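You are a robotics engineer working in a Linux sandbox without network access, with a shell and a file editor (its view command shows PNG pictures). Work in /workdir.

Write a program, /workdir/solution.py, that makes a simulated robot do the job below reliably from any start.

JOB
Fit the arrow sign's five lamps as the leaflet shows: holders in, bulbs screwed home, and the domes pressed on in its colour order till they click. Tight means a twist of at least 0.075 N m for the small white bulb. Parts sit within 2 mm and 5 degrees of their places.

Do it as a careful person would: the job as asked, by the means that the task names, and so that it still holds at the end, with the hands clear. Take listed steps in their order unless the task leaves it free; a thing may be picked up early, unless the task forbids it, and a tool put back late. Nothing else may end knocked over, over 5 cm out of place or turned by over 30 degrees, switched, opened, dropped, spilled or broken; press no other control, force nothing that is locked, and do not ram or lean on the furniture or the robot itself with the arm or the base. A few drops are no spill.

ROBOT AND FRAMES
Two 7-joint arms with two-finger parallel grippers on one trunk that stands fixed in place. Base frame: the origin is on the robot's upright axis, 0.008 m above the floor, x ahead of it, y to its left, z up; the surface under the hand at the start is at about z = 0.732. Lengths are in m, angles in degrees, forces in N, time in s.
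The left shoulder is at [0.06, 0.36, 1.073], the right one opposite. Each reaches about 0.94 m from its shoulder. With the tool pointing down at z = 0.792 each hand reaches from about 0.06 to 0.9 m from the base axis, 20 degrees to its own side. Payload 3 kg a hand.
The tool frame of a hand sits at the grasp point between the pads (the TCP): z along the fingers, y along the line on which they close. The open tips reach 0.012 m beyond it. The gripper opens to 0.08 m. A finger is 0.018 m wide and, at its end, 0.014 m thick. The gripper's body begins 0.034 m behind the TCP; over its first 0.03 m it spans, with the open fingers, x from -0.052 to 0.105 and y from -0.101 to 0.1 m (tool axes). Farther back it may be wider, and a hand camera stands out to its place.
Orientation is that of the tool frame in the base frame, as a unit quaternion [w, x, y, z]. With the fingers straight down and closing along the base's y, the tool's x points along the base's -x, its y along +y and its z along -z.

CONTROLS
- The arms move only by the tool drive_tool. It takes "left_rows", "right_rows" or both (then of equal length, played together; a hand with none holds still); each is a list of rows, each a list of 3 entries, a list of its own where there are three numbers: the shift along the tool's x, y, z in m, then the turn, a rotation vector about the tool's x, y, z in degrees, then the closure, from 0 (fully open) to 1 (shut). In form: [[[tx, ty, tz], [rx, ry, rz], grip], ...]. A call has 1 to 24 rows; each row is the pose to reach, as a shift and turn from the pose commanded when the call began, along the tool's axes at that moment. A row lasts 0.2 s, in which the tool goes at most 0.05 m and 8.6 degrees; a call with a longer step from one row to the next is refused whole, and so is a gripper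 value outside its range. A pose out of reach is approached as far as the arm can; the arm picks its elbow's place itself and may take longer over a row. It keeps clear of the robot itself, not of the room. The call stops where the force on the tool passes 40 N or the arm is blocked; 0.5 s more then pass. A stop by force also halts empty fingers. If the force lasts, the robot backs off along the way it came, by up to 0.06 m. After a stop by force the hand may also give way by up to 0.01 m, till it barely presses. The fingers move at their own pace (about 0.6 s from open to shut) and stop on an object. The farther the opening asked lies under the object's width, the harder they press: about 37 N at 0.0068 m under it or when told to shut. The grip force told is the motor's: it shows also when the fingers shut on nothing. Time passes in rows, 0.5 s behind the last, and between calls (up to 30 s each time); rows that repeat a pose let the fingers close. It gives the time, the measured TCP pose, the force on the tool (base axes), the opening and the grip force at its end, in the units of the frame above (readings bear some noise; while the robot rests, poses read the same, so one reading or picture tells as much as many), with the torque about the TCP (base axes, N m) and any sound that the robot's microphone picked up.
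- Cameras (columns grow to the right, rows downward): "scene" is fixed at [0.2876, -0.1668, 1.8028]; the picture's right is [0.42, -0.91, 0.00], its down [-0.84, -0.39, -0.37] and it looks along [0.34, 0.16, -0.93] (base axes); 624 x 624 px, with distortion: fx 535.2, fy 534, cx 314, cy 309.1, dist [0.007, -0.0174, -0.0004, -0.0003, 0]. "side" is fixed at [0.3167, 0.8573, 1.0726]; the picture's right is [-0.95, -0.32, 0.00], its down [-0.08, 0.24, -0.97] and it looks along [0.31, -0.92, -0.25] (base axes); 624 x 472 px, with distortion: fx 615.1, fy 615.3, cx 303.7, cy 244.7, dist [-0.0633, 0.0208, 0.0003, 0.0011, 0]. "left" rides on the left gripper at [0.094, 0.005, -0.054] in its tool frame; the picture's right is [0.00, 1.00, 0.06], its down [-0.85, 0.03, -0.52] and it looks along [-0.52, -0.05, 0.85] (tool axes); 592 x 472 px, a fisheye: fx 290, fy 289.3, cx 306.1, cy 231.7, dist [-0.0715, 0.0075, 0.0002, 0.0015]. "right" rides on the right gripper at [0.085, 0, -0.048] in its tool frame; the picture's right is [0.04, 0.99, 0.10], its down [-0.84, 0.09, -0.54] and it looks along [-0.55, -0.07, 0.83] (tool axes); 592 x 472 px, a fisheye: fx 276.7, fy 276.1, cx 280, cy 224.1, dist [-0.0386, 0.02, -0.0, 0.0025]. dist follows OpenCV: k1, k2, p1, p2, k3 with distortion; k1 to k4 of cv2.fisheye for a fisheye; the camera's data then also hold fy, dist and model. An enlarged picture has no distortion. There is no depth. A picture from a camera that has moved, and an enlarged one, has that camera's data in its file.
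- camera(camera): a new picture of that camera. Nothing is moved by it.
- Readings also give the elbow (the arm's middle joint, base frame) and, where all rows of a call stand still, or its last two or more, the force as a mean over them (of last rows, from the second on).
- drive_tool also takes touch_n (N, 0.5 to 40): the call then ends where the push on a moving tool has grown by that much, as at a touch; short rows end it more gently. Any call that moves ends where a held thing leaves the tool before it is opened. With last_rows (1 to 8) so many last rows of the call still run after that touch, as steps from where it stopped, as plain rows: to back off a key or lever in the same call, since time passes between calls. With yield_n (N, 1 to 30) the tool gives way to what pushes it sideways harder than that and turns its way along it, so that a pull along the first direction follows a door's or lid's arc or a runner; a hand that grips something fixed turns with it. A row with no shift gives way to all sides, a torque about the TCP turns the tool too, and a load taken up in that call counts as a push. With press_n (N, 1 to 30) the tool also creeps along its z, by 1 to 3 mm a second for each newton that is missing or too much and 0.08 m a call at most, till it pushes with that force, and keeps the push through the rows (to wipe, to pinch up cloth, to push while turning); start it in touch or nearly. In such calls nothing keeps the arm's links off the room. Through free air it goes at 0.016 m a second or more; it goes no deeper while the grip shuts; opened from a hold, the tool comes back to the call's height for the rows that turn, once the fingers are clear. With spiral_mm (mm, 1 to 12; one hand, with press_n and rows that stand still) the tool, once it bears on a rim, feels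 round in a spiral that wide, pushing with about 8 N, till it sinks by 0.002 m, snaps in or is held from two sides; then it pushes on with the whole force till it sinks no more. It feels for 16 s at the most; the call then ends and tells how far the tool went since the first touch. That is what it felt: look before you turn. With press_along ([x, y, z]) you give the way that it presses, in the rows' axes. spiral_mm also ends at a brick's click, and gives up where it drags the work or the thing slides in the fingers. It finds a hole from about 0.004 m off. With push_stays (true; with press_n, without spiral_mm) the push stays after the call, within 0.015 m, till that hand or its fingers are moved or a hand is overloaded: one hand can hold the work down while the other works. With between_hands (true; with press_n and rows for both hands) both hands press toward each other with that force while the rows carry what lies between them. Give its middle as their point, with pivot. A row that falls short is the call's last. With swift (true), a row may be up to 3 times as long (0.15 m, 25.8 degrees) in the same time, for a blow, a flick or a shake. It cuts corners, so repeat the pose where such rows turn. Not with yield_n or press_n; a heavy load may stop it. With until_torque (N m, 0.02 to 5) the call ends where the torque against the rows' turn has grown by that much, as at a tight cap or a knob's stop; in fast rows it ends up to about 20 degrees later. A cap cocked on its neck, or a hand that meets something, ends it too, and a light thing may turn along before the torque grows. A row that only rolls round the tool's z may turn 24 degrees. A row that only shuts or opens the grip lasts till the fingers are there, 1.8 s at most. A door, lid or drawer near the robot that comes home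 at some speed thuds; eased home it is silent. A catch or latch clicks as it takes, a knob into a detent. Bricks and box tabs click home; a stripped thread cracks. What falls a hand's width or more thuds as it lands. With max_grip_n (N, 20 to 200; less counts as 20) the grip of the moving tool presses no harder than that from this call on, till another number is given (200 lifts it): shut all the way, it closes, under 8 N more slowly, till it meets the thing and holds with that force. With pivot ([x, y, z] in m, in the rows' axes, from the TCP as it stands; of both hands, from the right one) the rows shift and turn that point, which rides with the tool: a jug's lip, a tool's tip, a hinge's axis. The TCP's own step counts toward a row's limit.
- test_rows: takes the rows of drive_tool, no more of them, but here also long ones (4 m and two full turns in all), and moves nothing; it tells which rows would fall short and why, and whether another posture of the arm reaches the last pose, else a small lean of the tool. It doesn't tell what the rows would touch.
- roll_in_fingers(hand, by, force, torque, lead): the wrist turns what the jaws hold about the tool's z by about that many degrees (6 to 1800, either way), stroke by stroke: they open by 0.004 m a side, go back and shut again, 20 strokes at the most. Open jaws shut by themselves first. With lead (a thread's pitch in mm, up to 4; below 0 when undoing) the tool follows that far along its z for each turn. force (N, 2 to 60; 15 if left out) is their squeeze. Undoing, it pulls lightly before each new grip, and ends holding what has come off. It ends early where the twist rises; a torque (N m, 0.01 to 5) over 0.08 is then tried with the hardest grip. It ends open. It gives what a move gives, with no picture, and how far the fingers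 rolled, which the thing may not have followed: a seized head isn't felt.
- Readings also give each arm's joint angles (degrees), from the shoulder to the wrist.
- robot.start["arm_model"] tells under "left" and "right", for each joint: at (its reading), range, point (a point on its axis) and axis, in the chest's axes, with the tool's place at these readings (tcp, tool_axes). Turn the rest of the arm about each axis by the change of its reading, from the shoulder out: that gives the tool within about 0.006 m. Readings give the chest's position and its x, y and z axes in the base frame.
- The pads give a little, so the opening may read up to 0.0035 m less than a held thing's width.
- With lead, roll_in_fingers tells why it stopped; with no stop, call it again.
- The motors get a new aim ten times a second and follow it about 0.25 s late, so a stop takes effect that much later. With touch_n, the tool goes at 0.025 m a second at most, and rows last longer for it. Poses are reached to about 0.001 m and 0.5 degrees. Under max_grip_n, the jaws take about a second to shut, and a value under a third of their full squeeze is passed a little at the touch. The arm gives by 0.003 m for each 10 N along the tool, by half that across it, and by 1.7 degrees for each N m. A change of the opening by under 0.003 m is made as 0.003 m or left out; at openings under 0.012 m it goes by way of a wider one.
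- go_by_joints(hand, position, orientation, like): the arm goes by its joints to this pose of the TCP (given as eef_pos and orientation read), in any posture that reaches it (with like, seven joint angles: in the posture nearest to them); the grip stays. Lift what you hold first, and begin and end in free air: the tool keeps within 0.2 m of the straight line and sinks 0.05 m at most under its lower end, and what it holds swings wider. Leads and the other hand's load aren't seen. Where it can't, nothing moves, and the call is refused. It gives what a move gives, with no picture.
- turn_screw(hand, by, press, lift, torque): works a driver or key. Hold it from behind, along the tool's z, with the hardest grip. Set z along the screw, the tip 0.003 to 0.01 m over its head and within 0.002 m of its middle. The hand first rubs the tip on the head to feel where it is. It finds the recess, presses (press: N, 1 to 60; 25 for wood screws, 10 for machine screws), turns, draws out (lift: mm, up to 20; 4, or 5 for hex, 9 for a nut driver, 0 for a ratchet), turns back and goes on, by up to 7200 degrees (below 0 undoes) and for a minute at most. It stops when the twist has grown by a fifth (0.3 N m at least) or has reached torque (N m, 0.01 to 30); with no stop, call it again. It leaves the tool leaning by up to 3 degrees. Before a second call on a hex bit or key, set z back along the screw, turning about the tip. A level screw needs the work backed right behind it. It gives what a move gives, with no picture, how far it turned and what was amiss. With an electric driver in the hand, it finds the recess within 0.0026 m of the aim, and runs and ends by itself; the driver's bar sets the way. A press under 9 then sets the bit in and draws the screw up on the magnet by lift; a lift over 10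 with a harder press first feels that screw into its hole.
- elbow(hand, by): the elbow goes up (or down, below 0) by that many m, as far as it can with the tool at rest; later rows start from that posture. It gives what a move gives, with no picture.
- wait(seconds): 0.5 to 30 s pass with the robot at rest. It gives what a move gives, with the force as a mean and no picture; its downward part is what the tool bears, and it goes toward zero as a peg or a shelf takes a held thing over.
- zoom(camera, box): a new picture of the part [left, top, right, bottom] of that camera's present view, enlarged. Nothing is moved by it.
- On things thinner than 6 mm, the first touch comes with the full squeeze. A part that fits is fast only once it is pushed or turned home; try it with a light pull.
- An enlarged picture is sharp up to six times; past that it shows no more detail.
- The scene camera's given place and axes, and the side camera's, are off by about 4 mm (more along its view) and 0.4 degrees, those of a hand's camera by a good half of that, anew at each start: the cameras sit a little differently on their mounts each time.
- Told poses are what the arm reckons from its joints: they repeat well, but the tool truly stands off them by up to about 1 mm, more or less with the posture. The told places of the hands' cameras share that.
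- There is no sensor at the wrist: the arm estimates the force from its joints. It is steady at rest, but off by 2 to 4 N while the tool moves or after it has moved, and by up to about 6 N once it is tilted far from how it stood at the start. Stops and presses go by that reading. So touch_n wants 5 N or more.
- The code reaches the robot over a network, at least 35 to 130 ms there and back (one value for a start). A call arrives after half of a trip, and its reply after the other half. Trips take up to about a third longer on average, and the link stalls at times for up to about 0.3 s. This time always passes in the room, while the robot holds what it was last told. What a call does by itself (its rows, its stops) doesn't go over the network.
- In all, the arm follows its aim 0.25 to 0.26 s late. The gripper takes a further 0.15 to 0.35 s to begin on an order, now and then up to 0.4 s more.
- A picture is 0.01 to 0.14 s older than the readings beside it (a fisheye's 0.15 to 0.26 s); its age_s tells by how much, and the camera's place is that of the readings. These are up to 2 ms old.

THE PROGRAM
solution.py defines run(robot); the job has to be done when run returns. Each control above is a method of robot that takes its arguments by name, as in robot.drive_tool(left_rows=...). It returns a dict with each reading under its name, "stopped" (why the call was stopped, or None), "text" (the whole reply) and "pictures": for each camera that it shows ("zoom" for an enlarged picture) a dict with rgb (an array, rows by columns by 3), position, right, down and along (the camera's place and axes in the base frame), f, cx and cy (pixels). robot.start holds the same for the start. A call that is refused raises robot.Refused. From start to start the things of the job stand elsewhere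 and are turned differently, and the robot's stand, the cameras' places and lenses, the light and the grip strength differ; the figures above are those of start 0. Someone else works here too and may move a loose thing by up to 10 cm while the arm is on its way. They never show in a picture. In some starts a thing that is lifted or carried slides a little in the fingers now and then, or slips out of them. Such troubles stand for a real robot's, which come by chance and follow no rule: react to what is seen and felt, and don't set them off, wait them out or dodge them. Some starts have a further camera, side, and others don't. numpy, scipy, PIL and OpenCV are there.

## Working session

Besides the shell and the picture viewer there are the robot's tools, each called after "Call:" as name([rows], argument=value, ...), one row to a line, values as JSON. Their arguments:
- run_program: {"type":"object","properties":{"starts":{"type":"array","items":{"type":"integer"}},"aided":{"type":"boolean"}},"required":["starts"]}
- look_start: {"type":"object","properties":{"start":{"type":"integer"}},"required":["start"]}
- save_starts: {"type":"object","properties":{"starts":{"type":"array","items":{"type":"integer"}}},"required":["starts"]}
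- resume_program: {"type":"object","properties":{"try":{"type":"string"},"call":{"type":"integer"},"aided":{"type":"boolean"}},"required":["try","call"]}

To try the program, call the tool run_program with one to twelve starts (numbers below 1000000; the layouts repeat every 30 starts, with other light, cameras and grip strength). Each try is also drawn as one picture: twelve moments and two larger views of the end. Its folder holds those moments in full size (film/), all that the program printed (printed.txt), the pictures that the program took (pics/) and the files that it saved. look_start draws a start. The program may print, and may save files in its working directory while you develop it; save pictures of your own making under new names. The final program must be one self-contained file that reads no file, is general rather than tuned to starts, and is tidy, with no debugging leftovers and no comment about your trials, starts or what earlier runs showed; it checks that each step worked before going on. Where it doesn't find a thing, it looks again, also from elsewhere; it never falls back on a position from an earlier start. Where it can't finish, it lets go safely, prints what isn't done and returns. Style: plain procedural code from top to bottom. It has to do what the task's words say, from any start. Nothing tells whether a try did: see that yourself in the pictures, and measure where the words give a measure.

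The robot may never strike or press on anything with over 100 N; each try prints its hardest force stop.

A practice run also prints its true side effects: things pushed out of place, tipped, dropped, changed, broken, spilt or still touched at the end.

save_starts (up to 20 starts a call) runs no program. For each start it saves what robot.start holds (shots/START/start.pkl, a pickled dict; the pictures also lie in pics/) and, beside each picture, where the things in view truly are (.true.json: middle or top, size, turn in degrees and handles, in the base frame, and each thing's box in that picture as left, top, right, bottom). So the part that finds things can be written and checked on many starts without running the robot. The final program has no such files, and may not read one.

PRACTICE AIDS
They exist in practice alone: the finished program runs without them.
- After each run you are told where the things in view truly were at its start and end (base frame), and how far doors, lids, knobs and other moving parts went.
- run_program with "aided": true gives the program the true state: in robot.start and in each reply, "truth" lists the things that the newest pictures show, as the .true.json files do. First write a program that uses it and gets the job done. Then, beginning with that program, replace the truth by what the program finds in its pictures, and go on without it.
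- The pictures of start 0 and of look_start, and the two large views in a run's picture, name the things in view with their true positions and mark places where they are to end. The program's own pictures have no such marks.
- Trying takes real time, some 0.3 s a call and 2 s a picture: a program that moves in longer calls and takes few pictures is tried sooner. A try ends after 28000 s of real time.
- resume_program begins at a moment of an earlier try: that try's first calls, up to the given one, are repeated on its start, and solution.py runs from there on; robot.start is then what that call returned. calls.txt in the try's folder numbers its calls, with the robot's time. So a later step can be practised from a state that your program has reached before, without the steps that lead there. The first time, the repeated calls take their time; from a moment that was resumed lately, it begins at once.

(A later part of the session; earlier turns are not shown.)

```bash
cd /workdir; python3 dev/stats.py '022*' | cut -c1-150
```

```text
seat score             n=524 [0.63 0.74 0.85 0.94 0.99] | 022_start1 #198 p56 | 022_start9 #533 p133
seat offset            n=524 [0.   0.22 0.71 2.   4.1 ] | 022_start16 #331 p82 | 022_start12 #206 p58
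holder dz              n= 40 [-0.8 -0.7 -0.5 -0.2  0.7] | 022_start18 #118 p40 | 022_start12 #161 p50
holder dxy             n= 40 [0.1  0.19 0.36 0.51 0.7 ] | 022_start12 #138 p44 | 022_start12 #161 p50
holder tilt            n= 40 [0.03 0.31 0.63 1.21 1.68] | 022_start1 #207 p58 | 022_start9 #111 p38
holder sup             n= 40 [0.68 0.75 0.78 0.82 0.83] | 022_start9 #65 p26 | 022_start17 #88 p32
holder entered         n= 40 [-10.02  -9.81  -9.32  -8.94  -8.48] | 022_start1 #83 p30 | 022_start10 #60 p24
bulb dz                n= 40 [-0.6  -0.41 -0.1   0.2   0.8 ] | 022_start9 #396 p99 | 022_start16 #458 p106
bulb dxy               n= 40 [0.   0.1  0.22 0.36 0.67] | 022_start10 #202 p60 | 022_start16 #458 p106
bulb tilt              n= 40 [0.02 0.19 0.47 0.85 1.13] | 022_start17 #389 p98 | 022_start16 #400 p94
bulb sup               n= 40 [0.79 0.81 0.84 0.88 0.9 ] | 022_start1 #425 p100 | 022_start17 #332 p86
bulb entered           n= 40 [10.91 11.14 12.23 13.38 14.02] | 022_start18 #229 p64 | 022_start17 #194 p58
dome dz                n= 40 [-1.1  -0.52  0.1   0.64  1.1 ] | 022_start8 #571 p137 | 022_start10 #535 p126
dome dxy               n= 40 [0.1  0.22 0.65 1.7  1.96] | 022_start12 #473 p112 | 022_start9 #533 p133
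dome tilt              n= 40 [0.19 0.61 1.22 2.   2.48] | 022_start10 #487 p114 | 022_start16 #601 p142
dome sup               n= 40 [0.71 0.77 0.84 0.9  0.91] | 022_start12 #546 p130 | 022_start9 #533 p133
dome entered           n= 40 [0.5  0.78 1.35 1.76 2.  ] | 022_start18 #546 p130 | 022_start9 #527 p131
rolled                 n= 40 [517.  534.1 672.5 801.4 832. ] | 022_start9 #324 p85 | 022_start17 #328 p84
held sup               n=183 [0.64 0.76 0.82 0.86 0.91] | 022_start17 #57 p24 | 022_start16 #540 p126
held tilt              n=183 [0.   0.2  0.7  1.78 5.1 ] | 022_start1 #351 p86 | 022_start8 #364 p88
real                   n=120 [ 196.   255.6  726.5 1384.2 1685. ] | 022_start16 #43 p20 | 022_start1 #604 p140
spirals 13
022_start8 #445 p104 !! come_down RuntimeError('the yellow dome is not where it was')
022_start9 #116 p40 !! come_down RuntimeError('the black holder is not where it was')
```

```bash
cd /workdir && cat mk.sh && wc -l src/*.py && cat src/a_head.py src/b_shapes.py src/c_motion.py
```

```text
#!/bin/bash
# mk.sh [final|extra.py]
cd /workdir
if [ "$1" = final ]; then cat src/*.py | grep -v '^ *note(' > solution.py; else cat src/*.py dev/log.py $1 > solution.py; fi
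python3 -c "import solution" && wc -l solution.py
   93 src/a_head.py
   75 src/b_shapes.py
  161 src/c_motion.py
   85 src/d_camera.py
  111 src/e_fit.py
   75 src/f_sign.py
  250 src/g_parts.py
   40 src/h_leaflet.py
  112 src/i_survey.py
  169 src/j_plan.py
  187 src/k_handle.py
  210 src/l_fit.py
   85 src/z_run.py
 1653 total
"""Fit the arrow sign's five lamps: holders in, bulbs screwed home, domes pressed on.

Poses are 4 x 4 matrices in the base frame; lengths are in m and angles in degrees.
A part's own frame has its origin at its foot and z along its axis, upward when fitted.
"""
from functools import lru_cache
from itertools import product

import cv2
import numpy as np
from scipy.spatial import ConvexHull
from scipy.spatial.transform import Rotation

HANDS = ("left", "right")
SIDE = {"left": 1, "right": -1}
OTHER = {"left": "right", "right": "left"}
X, Y, Z = np.eye(3)
MM = 0.001

# What is known of the robot (last reply, commanded poses, cameras) and of the bench.
rig = {}
bench = {}


# ---------------------------------------------------------------- geometry

def unit(v):
    return np.asarray(v, float) / np.linalg.norm(v, axis=-1, keepdims=True)


def shift(v):
    pose = np.eye(4)
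    pose[:3, 3] = v
    return pose


def turn(degrees):
    """The pose that turns by a rotation vector."""
    pose = np.eye(4)
    pose[:3, :3] = cv2.Rodrigues(np.radians(np.asarray(degrees, float)))[0]
    return pose


def about(point, degrees):
    return shift(point) @ turn(degrees) @ shift(-np.asarray(point))


def inverse(pose):
    return np.linalg.inv(pose)


def apply(pose, points):
    return np.asarray(points, float) @ pose[:3, :3].T + pose[:3, 3]


def turn_of(pose):
    return Rotation.from_matrix(pose[:3, :3]).as_rotvec(degrees=True)


def angle_between(a, b):
    return np.degrees(np.arccos(np.clip(unit(a) @ unit(b), -1, 1)))


def swing(a, b):
    """The smallest rotation vector that takes direction a to direction b."""
    axis = np.cross(a, b)
    return angle_between(a, b) * (unit(axis) if np.linalg.norm(axis) > 1e-9 else X)


def bearing(v):
    return np.degrees(np.arctan2(v[1], v[0]))


def wrap(angle, middle=0.0, period=360.0):
    return middle + (angle - middle + period / 2) % period - period / 2


def grid(reach, count):
    """Level points in a square round the origin."""
    steps = np.linspace(-reach, reach, count)
    return np.stack(np.meshgrid(steps, steps, [0]), axis=-1).reshape(-1, 3)


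def tool_pose(place, yaw, lean=(0, 0, 0)):
    """Fingers down, turned by yaw about the vertical, then leant by a rotation vector."""
    return shift(place) @ turn(lean) @ turn(Z * yaw) @ np.diag([-1.0, 1, -1, 1])


def yaw_and_lean(pose):
    lean = swing(-Z, pose[:3, 2])
    return bearing(-(turn(-lean) @ pose)[:3, 0]), lean


# ---------------------------------------------------------------- shapes
# A shape is a list of convex solids, each given by its corners.

FULL_OPENING = 80 * MM
FINGER_THICKNESS = 14 * MM
WRIST_BEHIND = 207 * MM
WRIST_ASIDE = 88 * MM
ARM_LENGTH = 716 * MM
YAW_RANGE = 150
EASY_POSTURE = [0, 0, 0, 135, 0, 45, -45]


def lathe(*profile):
    """Corners of a round solid from (radius, height) pairs in mm."""
    angles = np.linspace(0, 2 * np.pi, 32, endpoint=False)
    return MM * np.array([[r * np.cos(a), r * np.sin(a), z] for r, z in profile for a in angles])


def stack(*layers):
    """Corners of a solid from rectangles (x from, x to, y from, y to, z) in mm."""
    return MM * np.array([[x, y, z] for x0, x1, y0, y1, z in layers for x in (x0, x1) for y in (y0, y1)], float)


def block(x0, x1, y0, y1, z0, z1):
    return stack((x0, x1, y0, y1, z0), (x0, x1, y0, y1, z1))


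def both_fingers(solids, width):
    return [(solid + [0, width / 2, 0]) * [1, side, 1] for solid in solids for side in (1, -1)]


def mirrored(*half):
    """A level loop from the corners of one half, in mm."""
    return MM * np.array([[x, y, 0] for x, y in half] + [[x, -y, 0] for x, y in half[::-1] if y], float)


def placed(pose, solids):
    return [apply(pose, solid) for solid in solids]


# The gripper, in the tool's frame.
PAD = [stack((-8.65, 8.65, 0, 9.4, -5.45), (-8.65, 8.65, 0, 9.4, 9.1), (-5.75, 5.75, 0, 9.4, 12))]
FINGER = [stack((-9, 9, 9.4, 14, -4), (-9, 9, 9.4, 14, 9), (-6, 6, 9.4, 14, 12)),
          stack((-9, 9, 8, 14, -4), (-10, 10, 15, 25, -20)),
          stack((-10, 10, 12, 25, -20), (-10.5, 10.5, 12, 26, -34))]
PALM = [stack((-20, 20, -101, 101, -34), (-28, 28, -103, 103, -100))]
PLUG = [block(-53, -20, -35, 35, -100, -50)]
CAMERA = [block(-18, 30, -20, 20, -30, 14)]

# The sign and its jig at their usual size: origin in the middle of the sign's face, x to its point.
SIGN_EDGE = mirrored((-210, 43.5), (84, 43.5), (84, 84), (210, 0))
SIGN_FACE = mirrored((-202.8, 35.7), (88.6, 35.7), (88.6, 70.5), (196.8, 0))
SEATS = MM * np.array([[-168 + 73.5 * k, 0, 0] for k in range(5)])
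RING, RING_MOUTH, RING_FLOOR = lathe((20, 0), (20, 6.3)), lathe((16.5, 6.3)), lathe((16.5, 0))
PEGS = [(-217, 0), (-170, 50.5), (-170, -50.5), (77, 50), (77, -50), (152, 47), (152, -47)]
TABLE_LEVEL = -29.1 * MM
JIG = [block(-372.5, 372.5, -106.8, 236.5, -29.1, -20.7), block(-330.8, -85.7, 116.8, 148, -20.7, -8.7),
       block(-210, 84, -43.5, 43.5, -20.7, 0), SIGN_EDGE[2:5]]
JIG += [lathe((6, -6)) + MM * np.array([x, y, 0]) for x, y in PEGS] + [RING + seat for seat in SEATS]
LEAFLET_FOOT, LEAFLET_HALF_WIDTH, LEAFLET_SLOPE = 241 * MM, 210 * MM, 1.73

# The parts at their usual size.
SHAPES = {
    "holder": [np.r_[block(-10.3, 10.3, -9.4, 9.4, 0.3, 8.4), block(-9.4, 9.4, -10.3, 10.3, 0.3, 8.4)],
               lathe((9.9, 8.4), (9.9, 28.9), (9.3, 29.6))],
    "bulb": [lathe((2.6, 0), (4.8, 2.6), (6.3, 4.8), (6.3, 15.3)),
             lathe((6.6, 15.3), (8.7, 18), (10.5, 21.5), (10.5, 33.6), (8.3, 38), (4.5, 40.4), (0.5, 41))],
    "dome": [lathe((22.8, 0), (22.8, 7), (21.4, 35), (20, 41.3), (17.8, 45.5), (15, 48.9), (11, 51.8),
                   (5.7, 53.8), (0.5, 54.4))],
}
# Where the colour changes on a part. The surface there faces away from (1) or toward (-1) the given point.
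SEAMS = {"holder": [(lathe((6.8, 27.8)), Z * 34 * MM, -1)],
         "bulb": [(lathe((6.6, 15.3)), Z * 16.5 * MM, 1), (lathe((4.8, 2.6)), Z * 6 * MM, 1)], "dome": []}


# ---------------------------------------------------------------- arms

def call(control, **arguments):
    """Use a control of the robot and keep its readings."""
    reply = getattr(rig["robot"], control)(**arguments)
    if "left_eef_pos" in reply:
        rig["reply"] = reply
    rig["clicks"] += "snap" in reply["text"]
    return reply


def measured(hand):
    w, x, y, z = rig["reply"][hand + "_orientation"]
    pose = shift(rig["reply"][hand + "_eef_pos"])
    pose[:3, :3] = Rotation.from_quat([x, y, z, w]).as_matrix()
    return pose


def opening(hand):
    return rig["reply"][hand + "_width"]


def set_up(robot):
    rig.clear()
    bench.clear()
    bench.update(parts=[], lost=[], failed=[], doubts=[], searches=0)
    rig.update(robot=robot, reply=robot.start, aim={}, closure={}, shoulder={}, lens={}, mount={},
               mount_error={}, held={}, clicks=0)
    for hand in HANDS:
        picture = robot.start["pictures"][hand]
        rig["aim"][hand] = measured(hand)
        rig["closure"][hand] = float(np.clip(1 - opening(hand) / FULL_OPENING, 0, 1))
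        rig["shoulder"][hand] = np.add(robot.start["chest position"],
                                       robot.start["arm_model"][hand]["point"][0])
        rig["lens"][hand] = picture
        rig["mount"][hand] = inverse(measured(hand)) @ told_pose(picture)
        rig["mount_error"][hand] = np.eye(4)
        rig["held"][hand] = None


def middle_yaw(hand, place):
    """The yaw at which the last joint is in the middle of its range."""
    return bearing(place - rig["shoulder"][hand]) - 45 * SIDE[hand]


def stretch(hand, pose):
    """How far the wrist is from the shoulder at this pose of the tool."""
    axis = pose[:3, 2]
    line = pose[:3, 3] - WRIST_BEHIND * axis - rig["shoulder"][hand]
    return np.linalg.norm(line - WRIST_ASIDE * unit(line - (line @ axis) * axis))


def reaches(hand, pose, spare=0.0):
    yaw = wrap(yaw_and_lean(pose)[0] - middle_yaw(hand, pose[:3, 3]))
    return abs(yaw) < YAW_RANGE and 0.27 < stretch(hand, pose) < ARM_LENGTH - spare


def way(hand, goals, step):
    """Poses a row apart through the goals, turning the way that the last joint allows and sinking only slowly."""
    place = rig["aim"][hand][:3, 3]
    yaw, lean = yaw_and_lean(rig["aim"][hand])
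    last_joint = rig["reply"][hand + "_joint angles"][6]
    yaw = wrap(yaw, middle_yaw(hand, place) + SIDE[hand] * (last_joint + 45))
    here, poses = np.r_[place, yaw, lean], []
    for goal in goals:
        yaw, lean = yaw_and_lean(goal)
        there = np.r_[goal[:3, 3], wrap(yaw, middle_yaw(hand, goal[:3, 3])), lean]
        if abs(wrap(yaw - here[3])) < 15 and np.linalg.norm(there[:2] - here[:2]) < 0.05:
            there[3] = wrap(yaw, here[3])
        change = there - here
        turning = abs(change[3]) + np.linalg.norm(change[4:])
        count = int(np.ceil(max(np.linalg.norm(change[:3]) / step, -change[2] / 0.008, turning / 8, 1)))
        for k in range(1, count + 1):
            between = here + change * k / count
            poses.append(tool_pose(between[:3], between[3], between[4:]))
        here = there
    return poses


def drive(hand, poses, **options):
    """Play poses as rows. Returns why the hand stopped early, or None."""
    for first in range(0, len(poses), 21):
        steps = [inverse(rig["aim"][hand]) @ pose for pose in poses[first:first + 21]]
        rows = [[s[:3, 3].tolist(), turn_of(s).tolist(), rig["closure"][hand]] for s in steps]
        reply = call("drive_tool", **{hand + "_rows": rows}, **options)
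        aim = rig["aim"][hand] @ steps[-1]
        stopped = reply["stopped"] or ("out of reach" if "out of reach" in reply["text"] else None)
        error = inverse(aim) @ measured(hand)
        if stopped or "press_n" in options or "yield_n" in options or np.linalg.norm(error[:3, 3]) > 8 * MM:
            aim = measured(hand)
        elif np.linalg.norm(steps[-1][:3, 3]) > 15 * MM and "touch_n" not in options:
            aim = aim @ shift(0.3 * error[:3, 3]) @ turn(0.3 * turn_of(error))
        rig["aim"][hand] = aim
        if stopped:
            return stopped
    return None


def move(hand, *goals, step=0.04, **options):
    """Go through the goals in straight lines and come to rest at the last."""
    poses = way(hand, goals, step)
    return drive(hand, poses + poses[-1:], **options)


def set_jaws(hand, width, force=20):
    rig["closure"][hand] = float(np.clip(1 - width / FULL_OPENING, 0, 1))
    call("drive_tool", **{hand + "_rows": [[[0, 0, 0], [0, 0, 0], rig["closure"][hand]]]}, max_grip_n=force)


def go(hand, *goals, **options):
    """A move that has to arrive."""
    stopped = move(hand, *goals, **options)
    if stopped:
        raise RuntimeError(f"the {hand} hand stopped: {stopped}")


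def at_least(pose, height):
    return shift(Z * max(height - pose[2, 3], 0)) @ pose


def aloft(pose):
    """The pose, raised till the hand and its load clear everything on the bench."""
    return at_least(pose, bench["table"] + 0.135)


def aside(hand, y):
    """A pose at which a hand is out of the way of the other, which works at y."""
    return tool_pose([0.54, SIDE[hand] * max(SIDE[hand] * y + 0.42, 0.36), bench["table"] + 0.22], -45 * SIDE[hand])


def rise(hand):
    """Lift a hand clear of the bench. An arm that has wound itself up goes back to its easy posture."""
    if rig["aim"][hand][2, 3] < aloft(rig["aim"][hand])[2, 3] - 3 * MM:
        go(hand, aloft(rig["aim"][hand]))
    if abs(rig["reply"][hand + "_joint angles"][2]) > (75 if rig["held"][hand] else 42):
        move(hand, at_least(rig["aim"][hand], bench["table"] + 0.19))
        rest = aside(hand, rig["aim"][OTHER[hand]][1, 3])
        try:
            call("go_by_joints", hand=hand, position=rest[:3, 3].tolist(), like=EASY_POSTURE,
                 orientation=np.roll(Rotation.from_matrix(rest[:3, :3]).as_quat(), 1).tolist())
        except rig["robot"].Refused as refusal:
            print(f"The {hand} arm keeps its posture: {refusal}")
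        rig["aim"][hand] = measured(hand)


def stand_aside(hand, y):
    if SIDE[hand] * rig["aim"][hand][1, 3] < SIDE[hand] * y + 0.34:
        rise(hand)
        go(hand, aside(hand, y))


def travel(hand, goal):
    """Go to a pose: straight if it is close by, else up, over the bench and down."""
    here = rig["aim"][hand]
    if np.linalg.norm((goal - here)[:2, 3]) < 0.025 and np.linalg.norm(turn_of(inverse(here) @ goal)) < 20:
        go(hand, goal, step=0.008)
    else:
        rise(hand)
        go(hand, aloft(goal), goal)
```

```bash
cd /workdir && cat src/k_handle.py src/l_fit.py
```

```text
# ---------------------------------------------------------------- picking up, passing over, setting down

IN_FINGERS = np.array([4 * MM, 0.7 * MM, 4 * MM, 1, 10, 12])
LEAST_MEETING_ANGLE = 78


def in_hand(hand):
    """The part that a hand holds, at its present pose."""
    part = rig["held"][hand]
    if opening(hand) < 6 * MM:
        raise RuntimeError(f"the {part['kind']} slipped from the {hand} hand")
    part["pose"] = measured(hand) @ part["grip"]
    return part


def close_on(hand, part, width):
    """Shut the jaws, which centre the part and square a holder's foot, and check that they hold it."""
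    set_jaws(hand, 0, SQUEEZE[part["kind"]])
    if not 0.62 * width < opening(hand) < width + 4 * MM:
        held_width = opening(hand)
        set_jaws(hand, max(width, held_width) + 6 * MM)
        raise RuntimeError(f"the {hand} hand closed to {held_width / MM:.0f} mm on the {part['kind']}")
    grip = inverse(measured(hand)) @ part["pose"]
    centre = grip[:3, 3] - grip[:3, 2] * (grip[:3, 3] @ grip[:3, 2])
    if abs(grip[1, 2]) < 0.2:
        grip = shift(-Y * centre[1]) @ about(centre, swing(grip[:3, 2], grip[:3, 2] * [1, 0, 1])) @ grip
    if part["kind"] == "holder" and abs(grip[1, 2]) < 0.2 and np.linalg.norm(centre - grip[:3, 3]) < 15 * MM:
        flat = max(np.r_[grip[:3, :2].T, -grip[:3, :2].T], key=lambda axis: axis[1])
        grip = about(centre, swing(flat, Y)) @ grip
    rig["held"][hand] = dict(part, grip=grip, seat=None)


def let_go(hand):
    set_jaws(hand, min(opening(hand) + 10 * MM, FULL_OPENING))
    rig["held"][hand] = None


def come_down(grip):
    """Bring the jaws down to a part, looking at it twice on the way. Returns the grip as it then is."""
    hand, part, views = grip["hand"], grip["part"], []
    stand_aside(OTHER[hand], grip["pose"][1, 3])
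    for height, radius in ((0.115, 0.125), (0.06, 0.06)):
        travel(hand, shift(Z * height) @ grip["pose"])
        views.append(look(hand, middle_of(part), radius))
        if len(views) == 1:
            refresh(views[0], but=part)
        ground = relief(middle_of(part), others(part))
        found = best_fit([part] + guesses(views[-1], part["colour"], middle_of(part), ground), views, ground, 0.5)
        if not found or (support(found, views[-1:], ground) or 1) < 0.45:
            forget(part)
            raise RuntimeError(f"the {part['colour']} {part['kind']} is not where it was")
        part.update(found)
        choose = choose_push if grip["use"] == "push" else choose_grip
        grip = choose(part, [hand], grip["fitters"], bench["parts"])
        if not grip:
            raise RuntimeError(f"no room for the {hand} hand at the {part['kind']}")
    bench["failed"].append(grip["pose"])
    forget(part)
    travel(hand, lifted(grip["pose"], 0.05))
    set_jaws(hand, grip["opening"])
    go(hand, grip["pose"], step=5 * MM, touch_n=8)
    return grip


def lifted(pose, distance):
    """The tool's pose, raised in the plane of its pads."""
    return shift(distance * unit(Z - pose[:3, 1] * pose[2, 1])) @ pose


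def pick_up(grip):
    hand, clear = grip["hand"], lifted(grip["pose"], 0.03)
    close_on(hand, grip["part"], grip["width"])
    go(hand, clear, aloft(clear), step=0.02)
    in_hand(hand)
    bench["failed"].pop()


def push_clear(push):
    move(push["hand"], push["end"], step=2 * MM, touch_n=8)
    go(push["hand"], lifted(rig["aim"][push["hand"]], 0.03), step=5 * MM)


def free_spot():
    """A place on the table before the jig that both hands reach, clear of the other parts and of earlier mishaps."""
    spots = apply(bench["jig"], [[x, y, 0] for x in np.arange(-0.4, 0.41, 0.02) for y in (-0.18, -0.23)])
    costs = np.linalg.norm(spots[:, :2] - [0.45, 0], axis=1)
    for part in bench["parts"]:
        costs += 10 * np.maximum(0.14 - np.linalg.norm((spots - middle_of(part))[:, :2], axis=1), 0)
    for pose in bench["failed"]:
        costs += 0.02 * (np.linalg.norm((spots - pose[:3, 3])[:, :2], axis=1) < 0.04)
    return np.r_[spots[costs.argmin(), :2], bench["table"]]


def resting_pose(hand):
    """The tool's pose that has its part on a free spot, as level as there is room for, and handy for either hand."""
    part, spot, options = in_hand(hand), free_spot(), []
    hanging, ground = dict(part, pose=tool_pose(spot, 0) @ part["grip"]), relief(spot, bench["parts"])
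    tilt = turn_of(levelled(hanging) @ inverse(hanging["pose"]))
    for share, yaw in product((1, 0.5, 0), ALL_ROUND):
        pose = shift(spot) @ turn(Z * yaw) @ turn(share * tilt) @ shift(-middle_of(hanging)) @ hanging["pose"]
        tool = settled(part["kind"], pose, ground) @ inverse(part["grip"])
        wrists = [wrist_cost(hand, tool)]
        if abs(pose[2, 2]) < 0.5:
            wrists += [wrist_cost(taker, tool_pose(spot, bearing(pose[:3, 2]))) for taker in HANDS]
        if reaches(hand, tool) and height_over(ground, body_of(hand, tool)).min() > 8 * MM:
            options.append(dict(pose=tool, cost=max(wrists) - 10 * share))
    if not options:
        raise RuntimeError(f"no room to put the {part['kind']} down")
    return cheapest(options)["pose"]


def set_down(hand):
    pose = resting_pose(hand)
    stand_aside(OTHER[hand], pose[1, 3])
    bench["failed"].append(pose)
    travel(hand, shift(Z * 0.03) @ pose)
    move(hand, pose, step=3 * MM, touch_n=6)
    bench["failed"].pop()
    bench["parts"].append(in_hand(hand))
    let_go(hand)
    go(hand, lifted(pose, 0.04), aloft(lifted(pose, 0.04)), step=0.02)


def refit_held(hand, views, ground):
    """See how the part now sits in the fingers: it may have slid along the pads or swung between them."""
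    part, tool = in_hand(hand), measured(hand)
    across, pivot = tool[:3, 1], apply(tool, 3 * MM * Z)
    offsets = np.concatenate([grid(9 * MM, 25) @ tool[:3, [0, 2, 1]].T + side * MM * across for side in (-0.8, 0, 0.8)])
    matches = [best_match([dict(part, pose=about(pivot, across * angle) @ part["pose"])], offsets, views, ground)
               for angle in range(-44, 45, 4)]
    starts = [part] + [match for _, match in sorted(matches, key=lambda m: -m[0])[:6] if match]
    fits = [fit(start, views, ground, IN_FINGERS, tool[:3, :3], (2.5, 2, 1.5, 1, 0.7, 0.5)) for start in starts]
    scores = [support(fitted, views, ground) or 0 for fitted in fits]
    if max(scores) < 0.4:
        raise RuntimeError(f"the {part['kind']} is not seen in the {hand} hand")
    part["grip"] = inverse(tool) @ fits[np.argmax(scores) if max(scores) > scores[0] + 0.03 else 0]["pose"]
    return in_hand(hand)


def meeting_pose(hand, angle):
    """A hand's pose for passing a part over, with this angle between the two hands."""
    return tool_pose([0.46, 0, bench["table"] + 0.07 + angle * MM], -90 * SIDE[hand], -X * SIDE[hand] * angle / 2)


def head_pose(part, near):
    """The pose of the tool that holds a part by its head and is turned least from a given one."""
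    pose = turn(swing(near[:3, 2], -part["pose"][:3, 2])) @ near
    pose[:3, 3] = apply(part["pose"], Z * HEAD[part["kind"]] * bench["size"])
    return pose


def head_width(part):
    return GRIPS[part["kind"], "upright"][0][2] * MM * bench["size"]


def reach_for_head(hand, part, slant=0.0):
    """Slide the open jaws over a part's head, along its axis or leaning toward the camera's side by a slant."""
    pose = head_pose(part, rig["aim"][hand]) @ turn(-Y * slant)
    set_jaws(hand, head_width(part) + 0.014)
    go(hand, pose @ shift(-Z * 0.04))
    go(hand, pose, step=4 * MM, touch_n=8)


def hand_over(giver):
    """The giver holds a part out by its foot, and the other hand takes it by its head."""
    taker, part = OTHER[giver], in_hand(giver)
    angle = max(angle_between(Z, -part["grip"][:3, 2]), LEAST_MEETING_ANGLE)
    rise(taker)
    stand_aside(taker, 0)
    travel(giver, meeting_pose(giver, angle))
    set_jaws(taker, head_width(part) + 0.03)
    pose = head_pose(in_hand(giver), meeting_pose(taker, angle))
    go(taker, shift(Y * SIDE[taker] * 0.1) @ pose @ shift(-Z * 0.06), pose @ shift(-Z * 0.05))
    middle = middle_of(in_hand(giver))
    part = refit_held(giver, [View(look(hand, middle, 0.06), glare=True) for hand in HANDS], relief(middle, []))
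    slant = max(LEAST_MEETING_ANGLE - angle_between(Z, -part["grip"][:3, 2]), 0)
    if slant > 9:
        raise RuntimeError(f"the {part['kind']} has swung too far in the {giver} hand")
    reach_for_head(taker, part, slant)
    close_on(taker, in_hand(giver), head_width(part))
    let_go(giver)
    away = rig["aim"][giver] @ shift(-Z * 0.05)
    go(giver, away, shift(Y * SIDE[giver] * 0.1) @ away, step=0.025)
    stand_aside(giver, 0)
    return taker


# ---------------------------------------------------------------- fitting the parts

# Heights of a part's foot over the sign's face: where it first can meet something, once it has entered, and at home.
ENTRY = {"holder": 6.3 * MM, "bulb": 20.3 * MM, "dome": 48 * MM}
ENTERED = {"holder": -5 * MM, "bulb": 14.3 * MM, "dome": 3.8 * MM}
HOME = {"holder": -9.3 * MM, "bulb": 7 * MM, "dome": 0.0}
THREAD_PITCH = 2.8
TIGHT = 0.11
WORKING_YAW = -12


def seat_pose(seat, height=0.0):
    return bench["sign"] @ shift((SEATS[seat] + Z * height) * bench["size"])


def fitters_of(seat):
    """The hands that reach a seat with the fingers straight down."""
    stretches = {hand: stretch(hand, tool_pose(seat_pose(seat, 0.015)[:3, 3], 0)) for hand in HANDS}
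    return [hand for hand in HANDS if stretches[hand] <= max(ARM_LENGTH - 0.025, min(stretches.values()))]


def seat_outline(view, seat, screens):
    """Points round a seat where light gives way to dark: at the face's edge and into the rings."""
    below = on_sign(-Z)
    lines = [outline(view, [], [(on_sign(SIGN_FACE), below, 1)], screens, 2 * MM)]
    for centre in SEATS[max(seat - 1, 0):seat + 2]:
        mouth, floor = on_sign(RING_MOUTH + centre), on_sign(RING_FLOOR + centre)
        lines.append(outline(view, [], [(mouth, below, 1)], screens, MM))
        on_floor = outline(view, [], [(floor, below, 1)], screens, MM)
        lines.append([values[covered(view, [mouth], on_floor[1], -2)] for values in on_floor])
    points, pixels, normals = (np.concatenate(values) for values in zip(*lines))
    near = np.linalg.norm(points - seat_pose(seat)[:3, 3], axis=1) < 0.085
    return points[near], pixels[near], normals[near]


def seat_offset(view, seat, axes, screens):
    """How far a view shows a seat from where it is thought to be, along the first two axes."""
    place = seat_pose(seat)[:3, 3]
    points, _, normals = seat_outline(view, seat, view["hands"] + screens)
    weights = 1 / (1 + np.sum((points - place) ** 2, axis=1) / 0.04 ** 2)
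    offsets = grid(7 * MM, 41) @ axes.T
    scores = edge_match(view, "face", place, project(view, points + offsets[:, None]), normals, weights)
    if scores.max() < 0.45:
        raise RuntimeError(f"seat {seat + 1} is not seen")
    moved = offsets[np.argmax(scores - 0.004 * np.linalg.norm(offsets, axis=1) / MM)] @ axes[:, :2]
    for span in (0.7 * MM, 0.5 * MM):
        there = points + axes[:, :2] @ moved
        planes, gaps, clear = find_edges(view, there, project(view, there), normals, span, mark(view, "face"))
        moved += solve(planes @ axes[:, :2], gaps, weights * clear / MM ** 2, span, moved, np.full(2, 3 * MM))
    note("seat score", scores.max(), len(points))
    return axes[:, :2] @ moved


def seated_parts():
    """The parts that are in their seats, posed as the sign now stands."""
    seated = [part for part in bench["parts"] if part["seat"] is not None]
    for part in seated:
        part["pose"] = seat_pose(part["seat"], HOME[part["kind"]])
    return seated


def seat_views(hand, seat, part):
    """Views of a part at a seat from both hands, tied to each other by what they show of the sign."""
    middle = (seat_pose(seat)[:3, 3] + middle_of(part)) / 2
    screens = [solid for thing in seated_parts() + [part] for solid in solids_of(thing)]
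    radius = max(0.07, np.linalg.norm(middle_of(part) - middle) + 0.04)
    own, second = look(hand, middle, radius), look(OTHER[hand], middle, radius)
    bench["sign"] = shift(seat_offset(own, seat, np.eye(3), screens)) @ bench["sign"]
    second["told"] = shift(-seat_offset(second, seat, eye(second)[:3, :3], screens)) @ second["told"]
    return [own, second]


def take_posts(hand, seat, pose):
    """Bring a hand to a pose over a seat, and the other hand's camera to where it sees the seat from the side."""
    watcher, place = OTHER[hand], seat_pose(seat)[:3, 3]
    if np.linalg.norm((pose - rig["aim"][hand])[:2, 3]) < 0.025:
        go(hand, pose)
    else:
        stand_aside(watcher, place[1])
        travel(hand, pose)
    post = viewpoint(watcher, place, -52 * SIDE[watcher], 0.38, 0.17)
    if np.linalg.norm((post - rig["aim"][watcher])[:3, 3]) > 0.015:
        travel(watcher, post)


def over_seat(hand, seat, height):
    """The tool's pose that holds its part upright over a seat, square to it, with the foot at a height."""
    part = in_hand(hand)
    turns = range(0, 360, 90 if part["kind"] == "holder" else 1)
    poses = [seat_pose(seat, height) @ turn(Z * yaw) @ inverse(part["grip"]) for yaw in turns]
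    near = np.linalg.norm((poses[0] - rig["aim"][hand])[:2, 3]) < 0.02
    wanted = rig["aim"][hand] if near else tool_pose([0, 0, 0], WORKING_YAW * SIDE[hand])
    return max(poses, key=lambda pose: pose[:3, 1] @ wanted[:3, 1])


def line_up(hand, seat):
    """Hold the part just over its seat, and correct its place by what both cameras show."""
    height = ENTRY[in_hand(hand)["kind"]] + 0.02
    place = seat_pose(seat)[:3, 3]
    take_posts(hand, seat, over_seat(hand, seat, height))
    for _ in range(3):
        part = refit_held(hand, seat_views(hand, seat, in_hand(hand)), relief(place, seated_parts()))
        if angle_between(-Z, part["grip"][:3, 2]) > 12 or part["grip"][2, 3] > HEAD[part["kind"]] + 7 * MM:
            raise RuntimeError(f"the {part['kind']} sits askew in the {hand} hand")
        error = np.linalg.norm((part["pose"] - seat_pose(seat))[:2, 3])
        if error < 2.5 * MM and angle_between(Z, part["pose"][:3, 2]) < 4:
            return
        go(hand, over_seat(hand, seat, height))


def foot_height(hand):
    return (in_hand(hand)["pose"] - bench["sign"])[2, 3] / bench["size"]


def press(hand, force, rows, **options):
    """Push straight down."""
    drive(hand, [rig["aim"][hand]] * rows, press_n=force, press_along=(-rig["aim"][hand][2, :3]).tolist(), **options)


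def put_in(hand, seat):
    """Lower the part into its seat, feeling round for the opening if it lands on the rim."""
    kind = in_hand(hand)["kind"]
    for spiral in (2, 2, 3):
        line_up(hand, seat)
        rig["clicks"] = 0
        go(hand, over_seat(hand, seat, ENTRY[kind] + 3 * MM), step=0.01)
        lag = (rig["aim"][hand] - measured(hand))[:3, 3] * [1, 1, 0]
        move(hand, *(shift(0.6 * lag) @ over_seat(hand, seat, height) for height in (ENTRY[kind], HOME[kind] - 2 * MM)),
             step=1.5 * MM, touch_n=6)
        if foot_height(hand) > ENTERED[kind]:
            press(hand, 10, 10, spiral_mm=spiral)
        note("entered " + kind, foot_height(hand) / MM, lag / MM)
        if foot_height(hand) < ENTERED[kind]:
            part, rig["held"][hand] = dict(in_hand(hand), seat=seat, hand=hand, fast=False, checks=0), None
            bench["parts"].append(part)
            return part
        go(hand, shift(Z * 0.01) @ rig["aim"][hand], step=5 * MM)
    raise RuntimeError(f"the {kind} does not go into its seat")


def twist(hand, by, **options):
    """Roll what is between the jaws, following its thread. Returns the robot's report."""
    reply = call("roll_in_fingers", hand=hand, by=by, force=15, lead=np.sign(by) * THREAD_PITCH * bench["size"], **options)
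    rig["aim"][hand] = measured(hand)
    rig["closure"][hand] = float(np.clip(1 - opening(hand) / FULL_OPENING, 0, 1))
    return reply["text"]


def press_holder(hand, part):
    press(hand, 20, 6)
    part["fast"] = True
    let_go(hand)


def screw_bulb(hand, part):
    """Start the thread with a turn about the seat's axis, then centre the hand and roll the bulb tight."""
    head = seat_pose(part["seat"], HOME["bulb"] + HEAD["bulb"] + 3.5 * MM)[:3, 3]
    drive(hand, [about(head, -Z * angle) @ rig["aim"][hand] for angle in range(0, 71, 7)], press_n=5, until_torque=TIGHT)
    let_go(hand)
    go(hand, tool_pose(head, yaw_and_lean(rig["aim"][hand])[0]))
    part["fast"] = any("rose to the torque" in twist(hand, 900, torque=TIGHT) for _ in range(2))


def press_dome(hand, part):
    for force in (20, 25, 30):
        press(hand, force, 8)
        part["fast"] = rig["clicks"] > 0
        if part["fast"]:
            break
    let_go(hand)


def seen_in_seat(part):
    """The part as both cameras show it in its seat, with the hand lifted off it."""
    hand, seat = part["hand"], part["seat"]
    above = tool_pose(seat_pose(seat, HOME[part["kind"]] + HEAD[part["kind"]] + 0.06)[:3, 3], WORKING_YAW * SIDE[hand])
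    go(hand, at_least(rig["aim"][hand], above[2, 3]), step=0.015)
    take_posts(hand, seat, above)
    views = seat_views(hand, seat, part)
    ground = relief(middle_of(part), [other for other in seated_parts() if other is not part])
    raised = best_match([part], np.outer(np.arange(-2, 12, 0.3), Z * MM), views, ground)[1] or part
    seen = fit(raised, views, ground, np.array([MM, MM, 2 * MM, 3, 3, 3]), spans=(2, 1.5, 1, 0.7, 0.5))
    note("seated", part["kind"], (middle_of(seen) - middle_of(part)) / MM, angle_between(Z, seen["pose"][:3, 2]), support(seen, views, ground), _true(part))
    if (support(seen, views, ground) or 0) < 0.4:
        forget(part)
        raise RuntimeError(f"the {part['kind']} has left its seat")
    return seen


def check_seated(part):
    seen = seen_in_seat(part)
    home = middle_of(seen)[2] - middle_of(part)[2] < 1.5 * MM and angle_between(Z, seen["pose"][:3, 2]) < 4.5
    part["checks"] += 1
    if not (home and part["fast"]):
        if part["checks"] < 3:
            raise RuntimeError(f"the {part['kind']} is not home yet")
        bench["doubts"].append(f"the {part['kind']} of lamp {part['seat'] + 1} does not seem to be home")


def take_again(part):
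    """Grip a part that is not home in its seat. A bulb is first undone by a turn, as its thread may be crossed."""
    hand, seen = part["hand"], seen_in_seat(part)
    reach_for_head(hand, dict(seen, pose=levelled(seen)))
    if part["kind"] == "bulb":
        twist(hand, -360)
        let_go(hand)
        go(hand, tool_pose(head_pose(seen, rig["aim"][hand])[:3, 3], WORKING_YAW * SIDE[hand]))
    set_jaws(hand, 0, SQUEEZE[part["kind"]])
```

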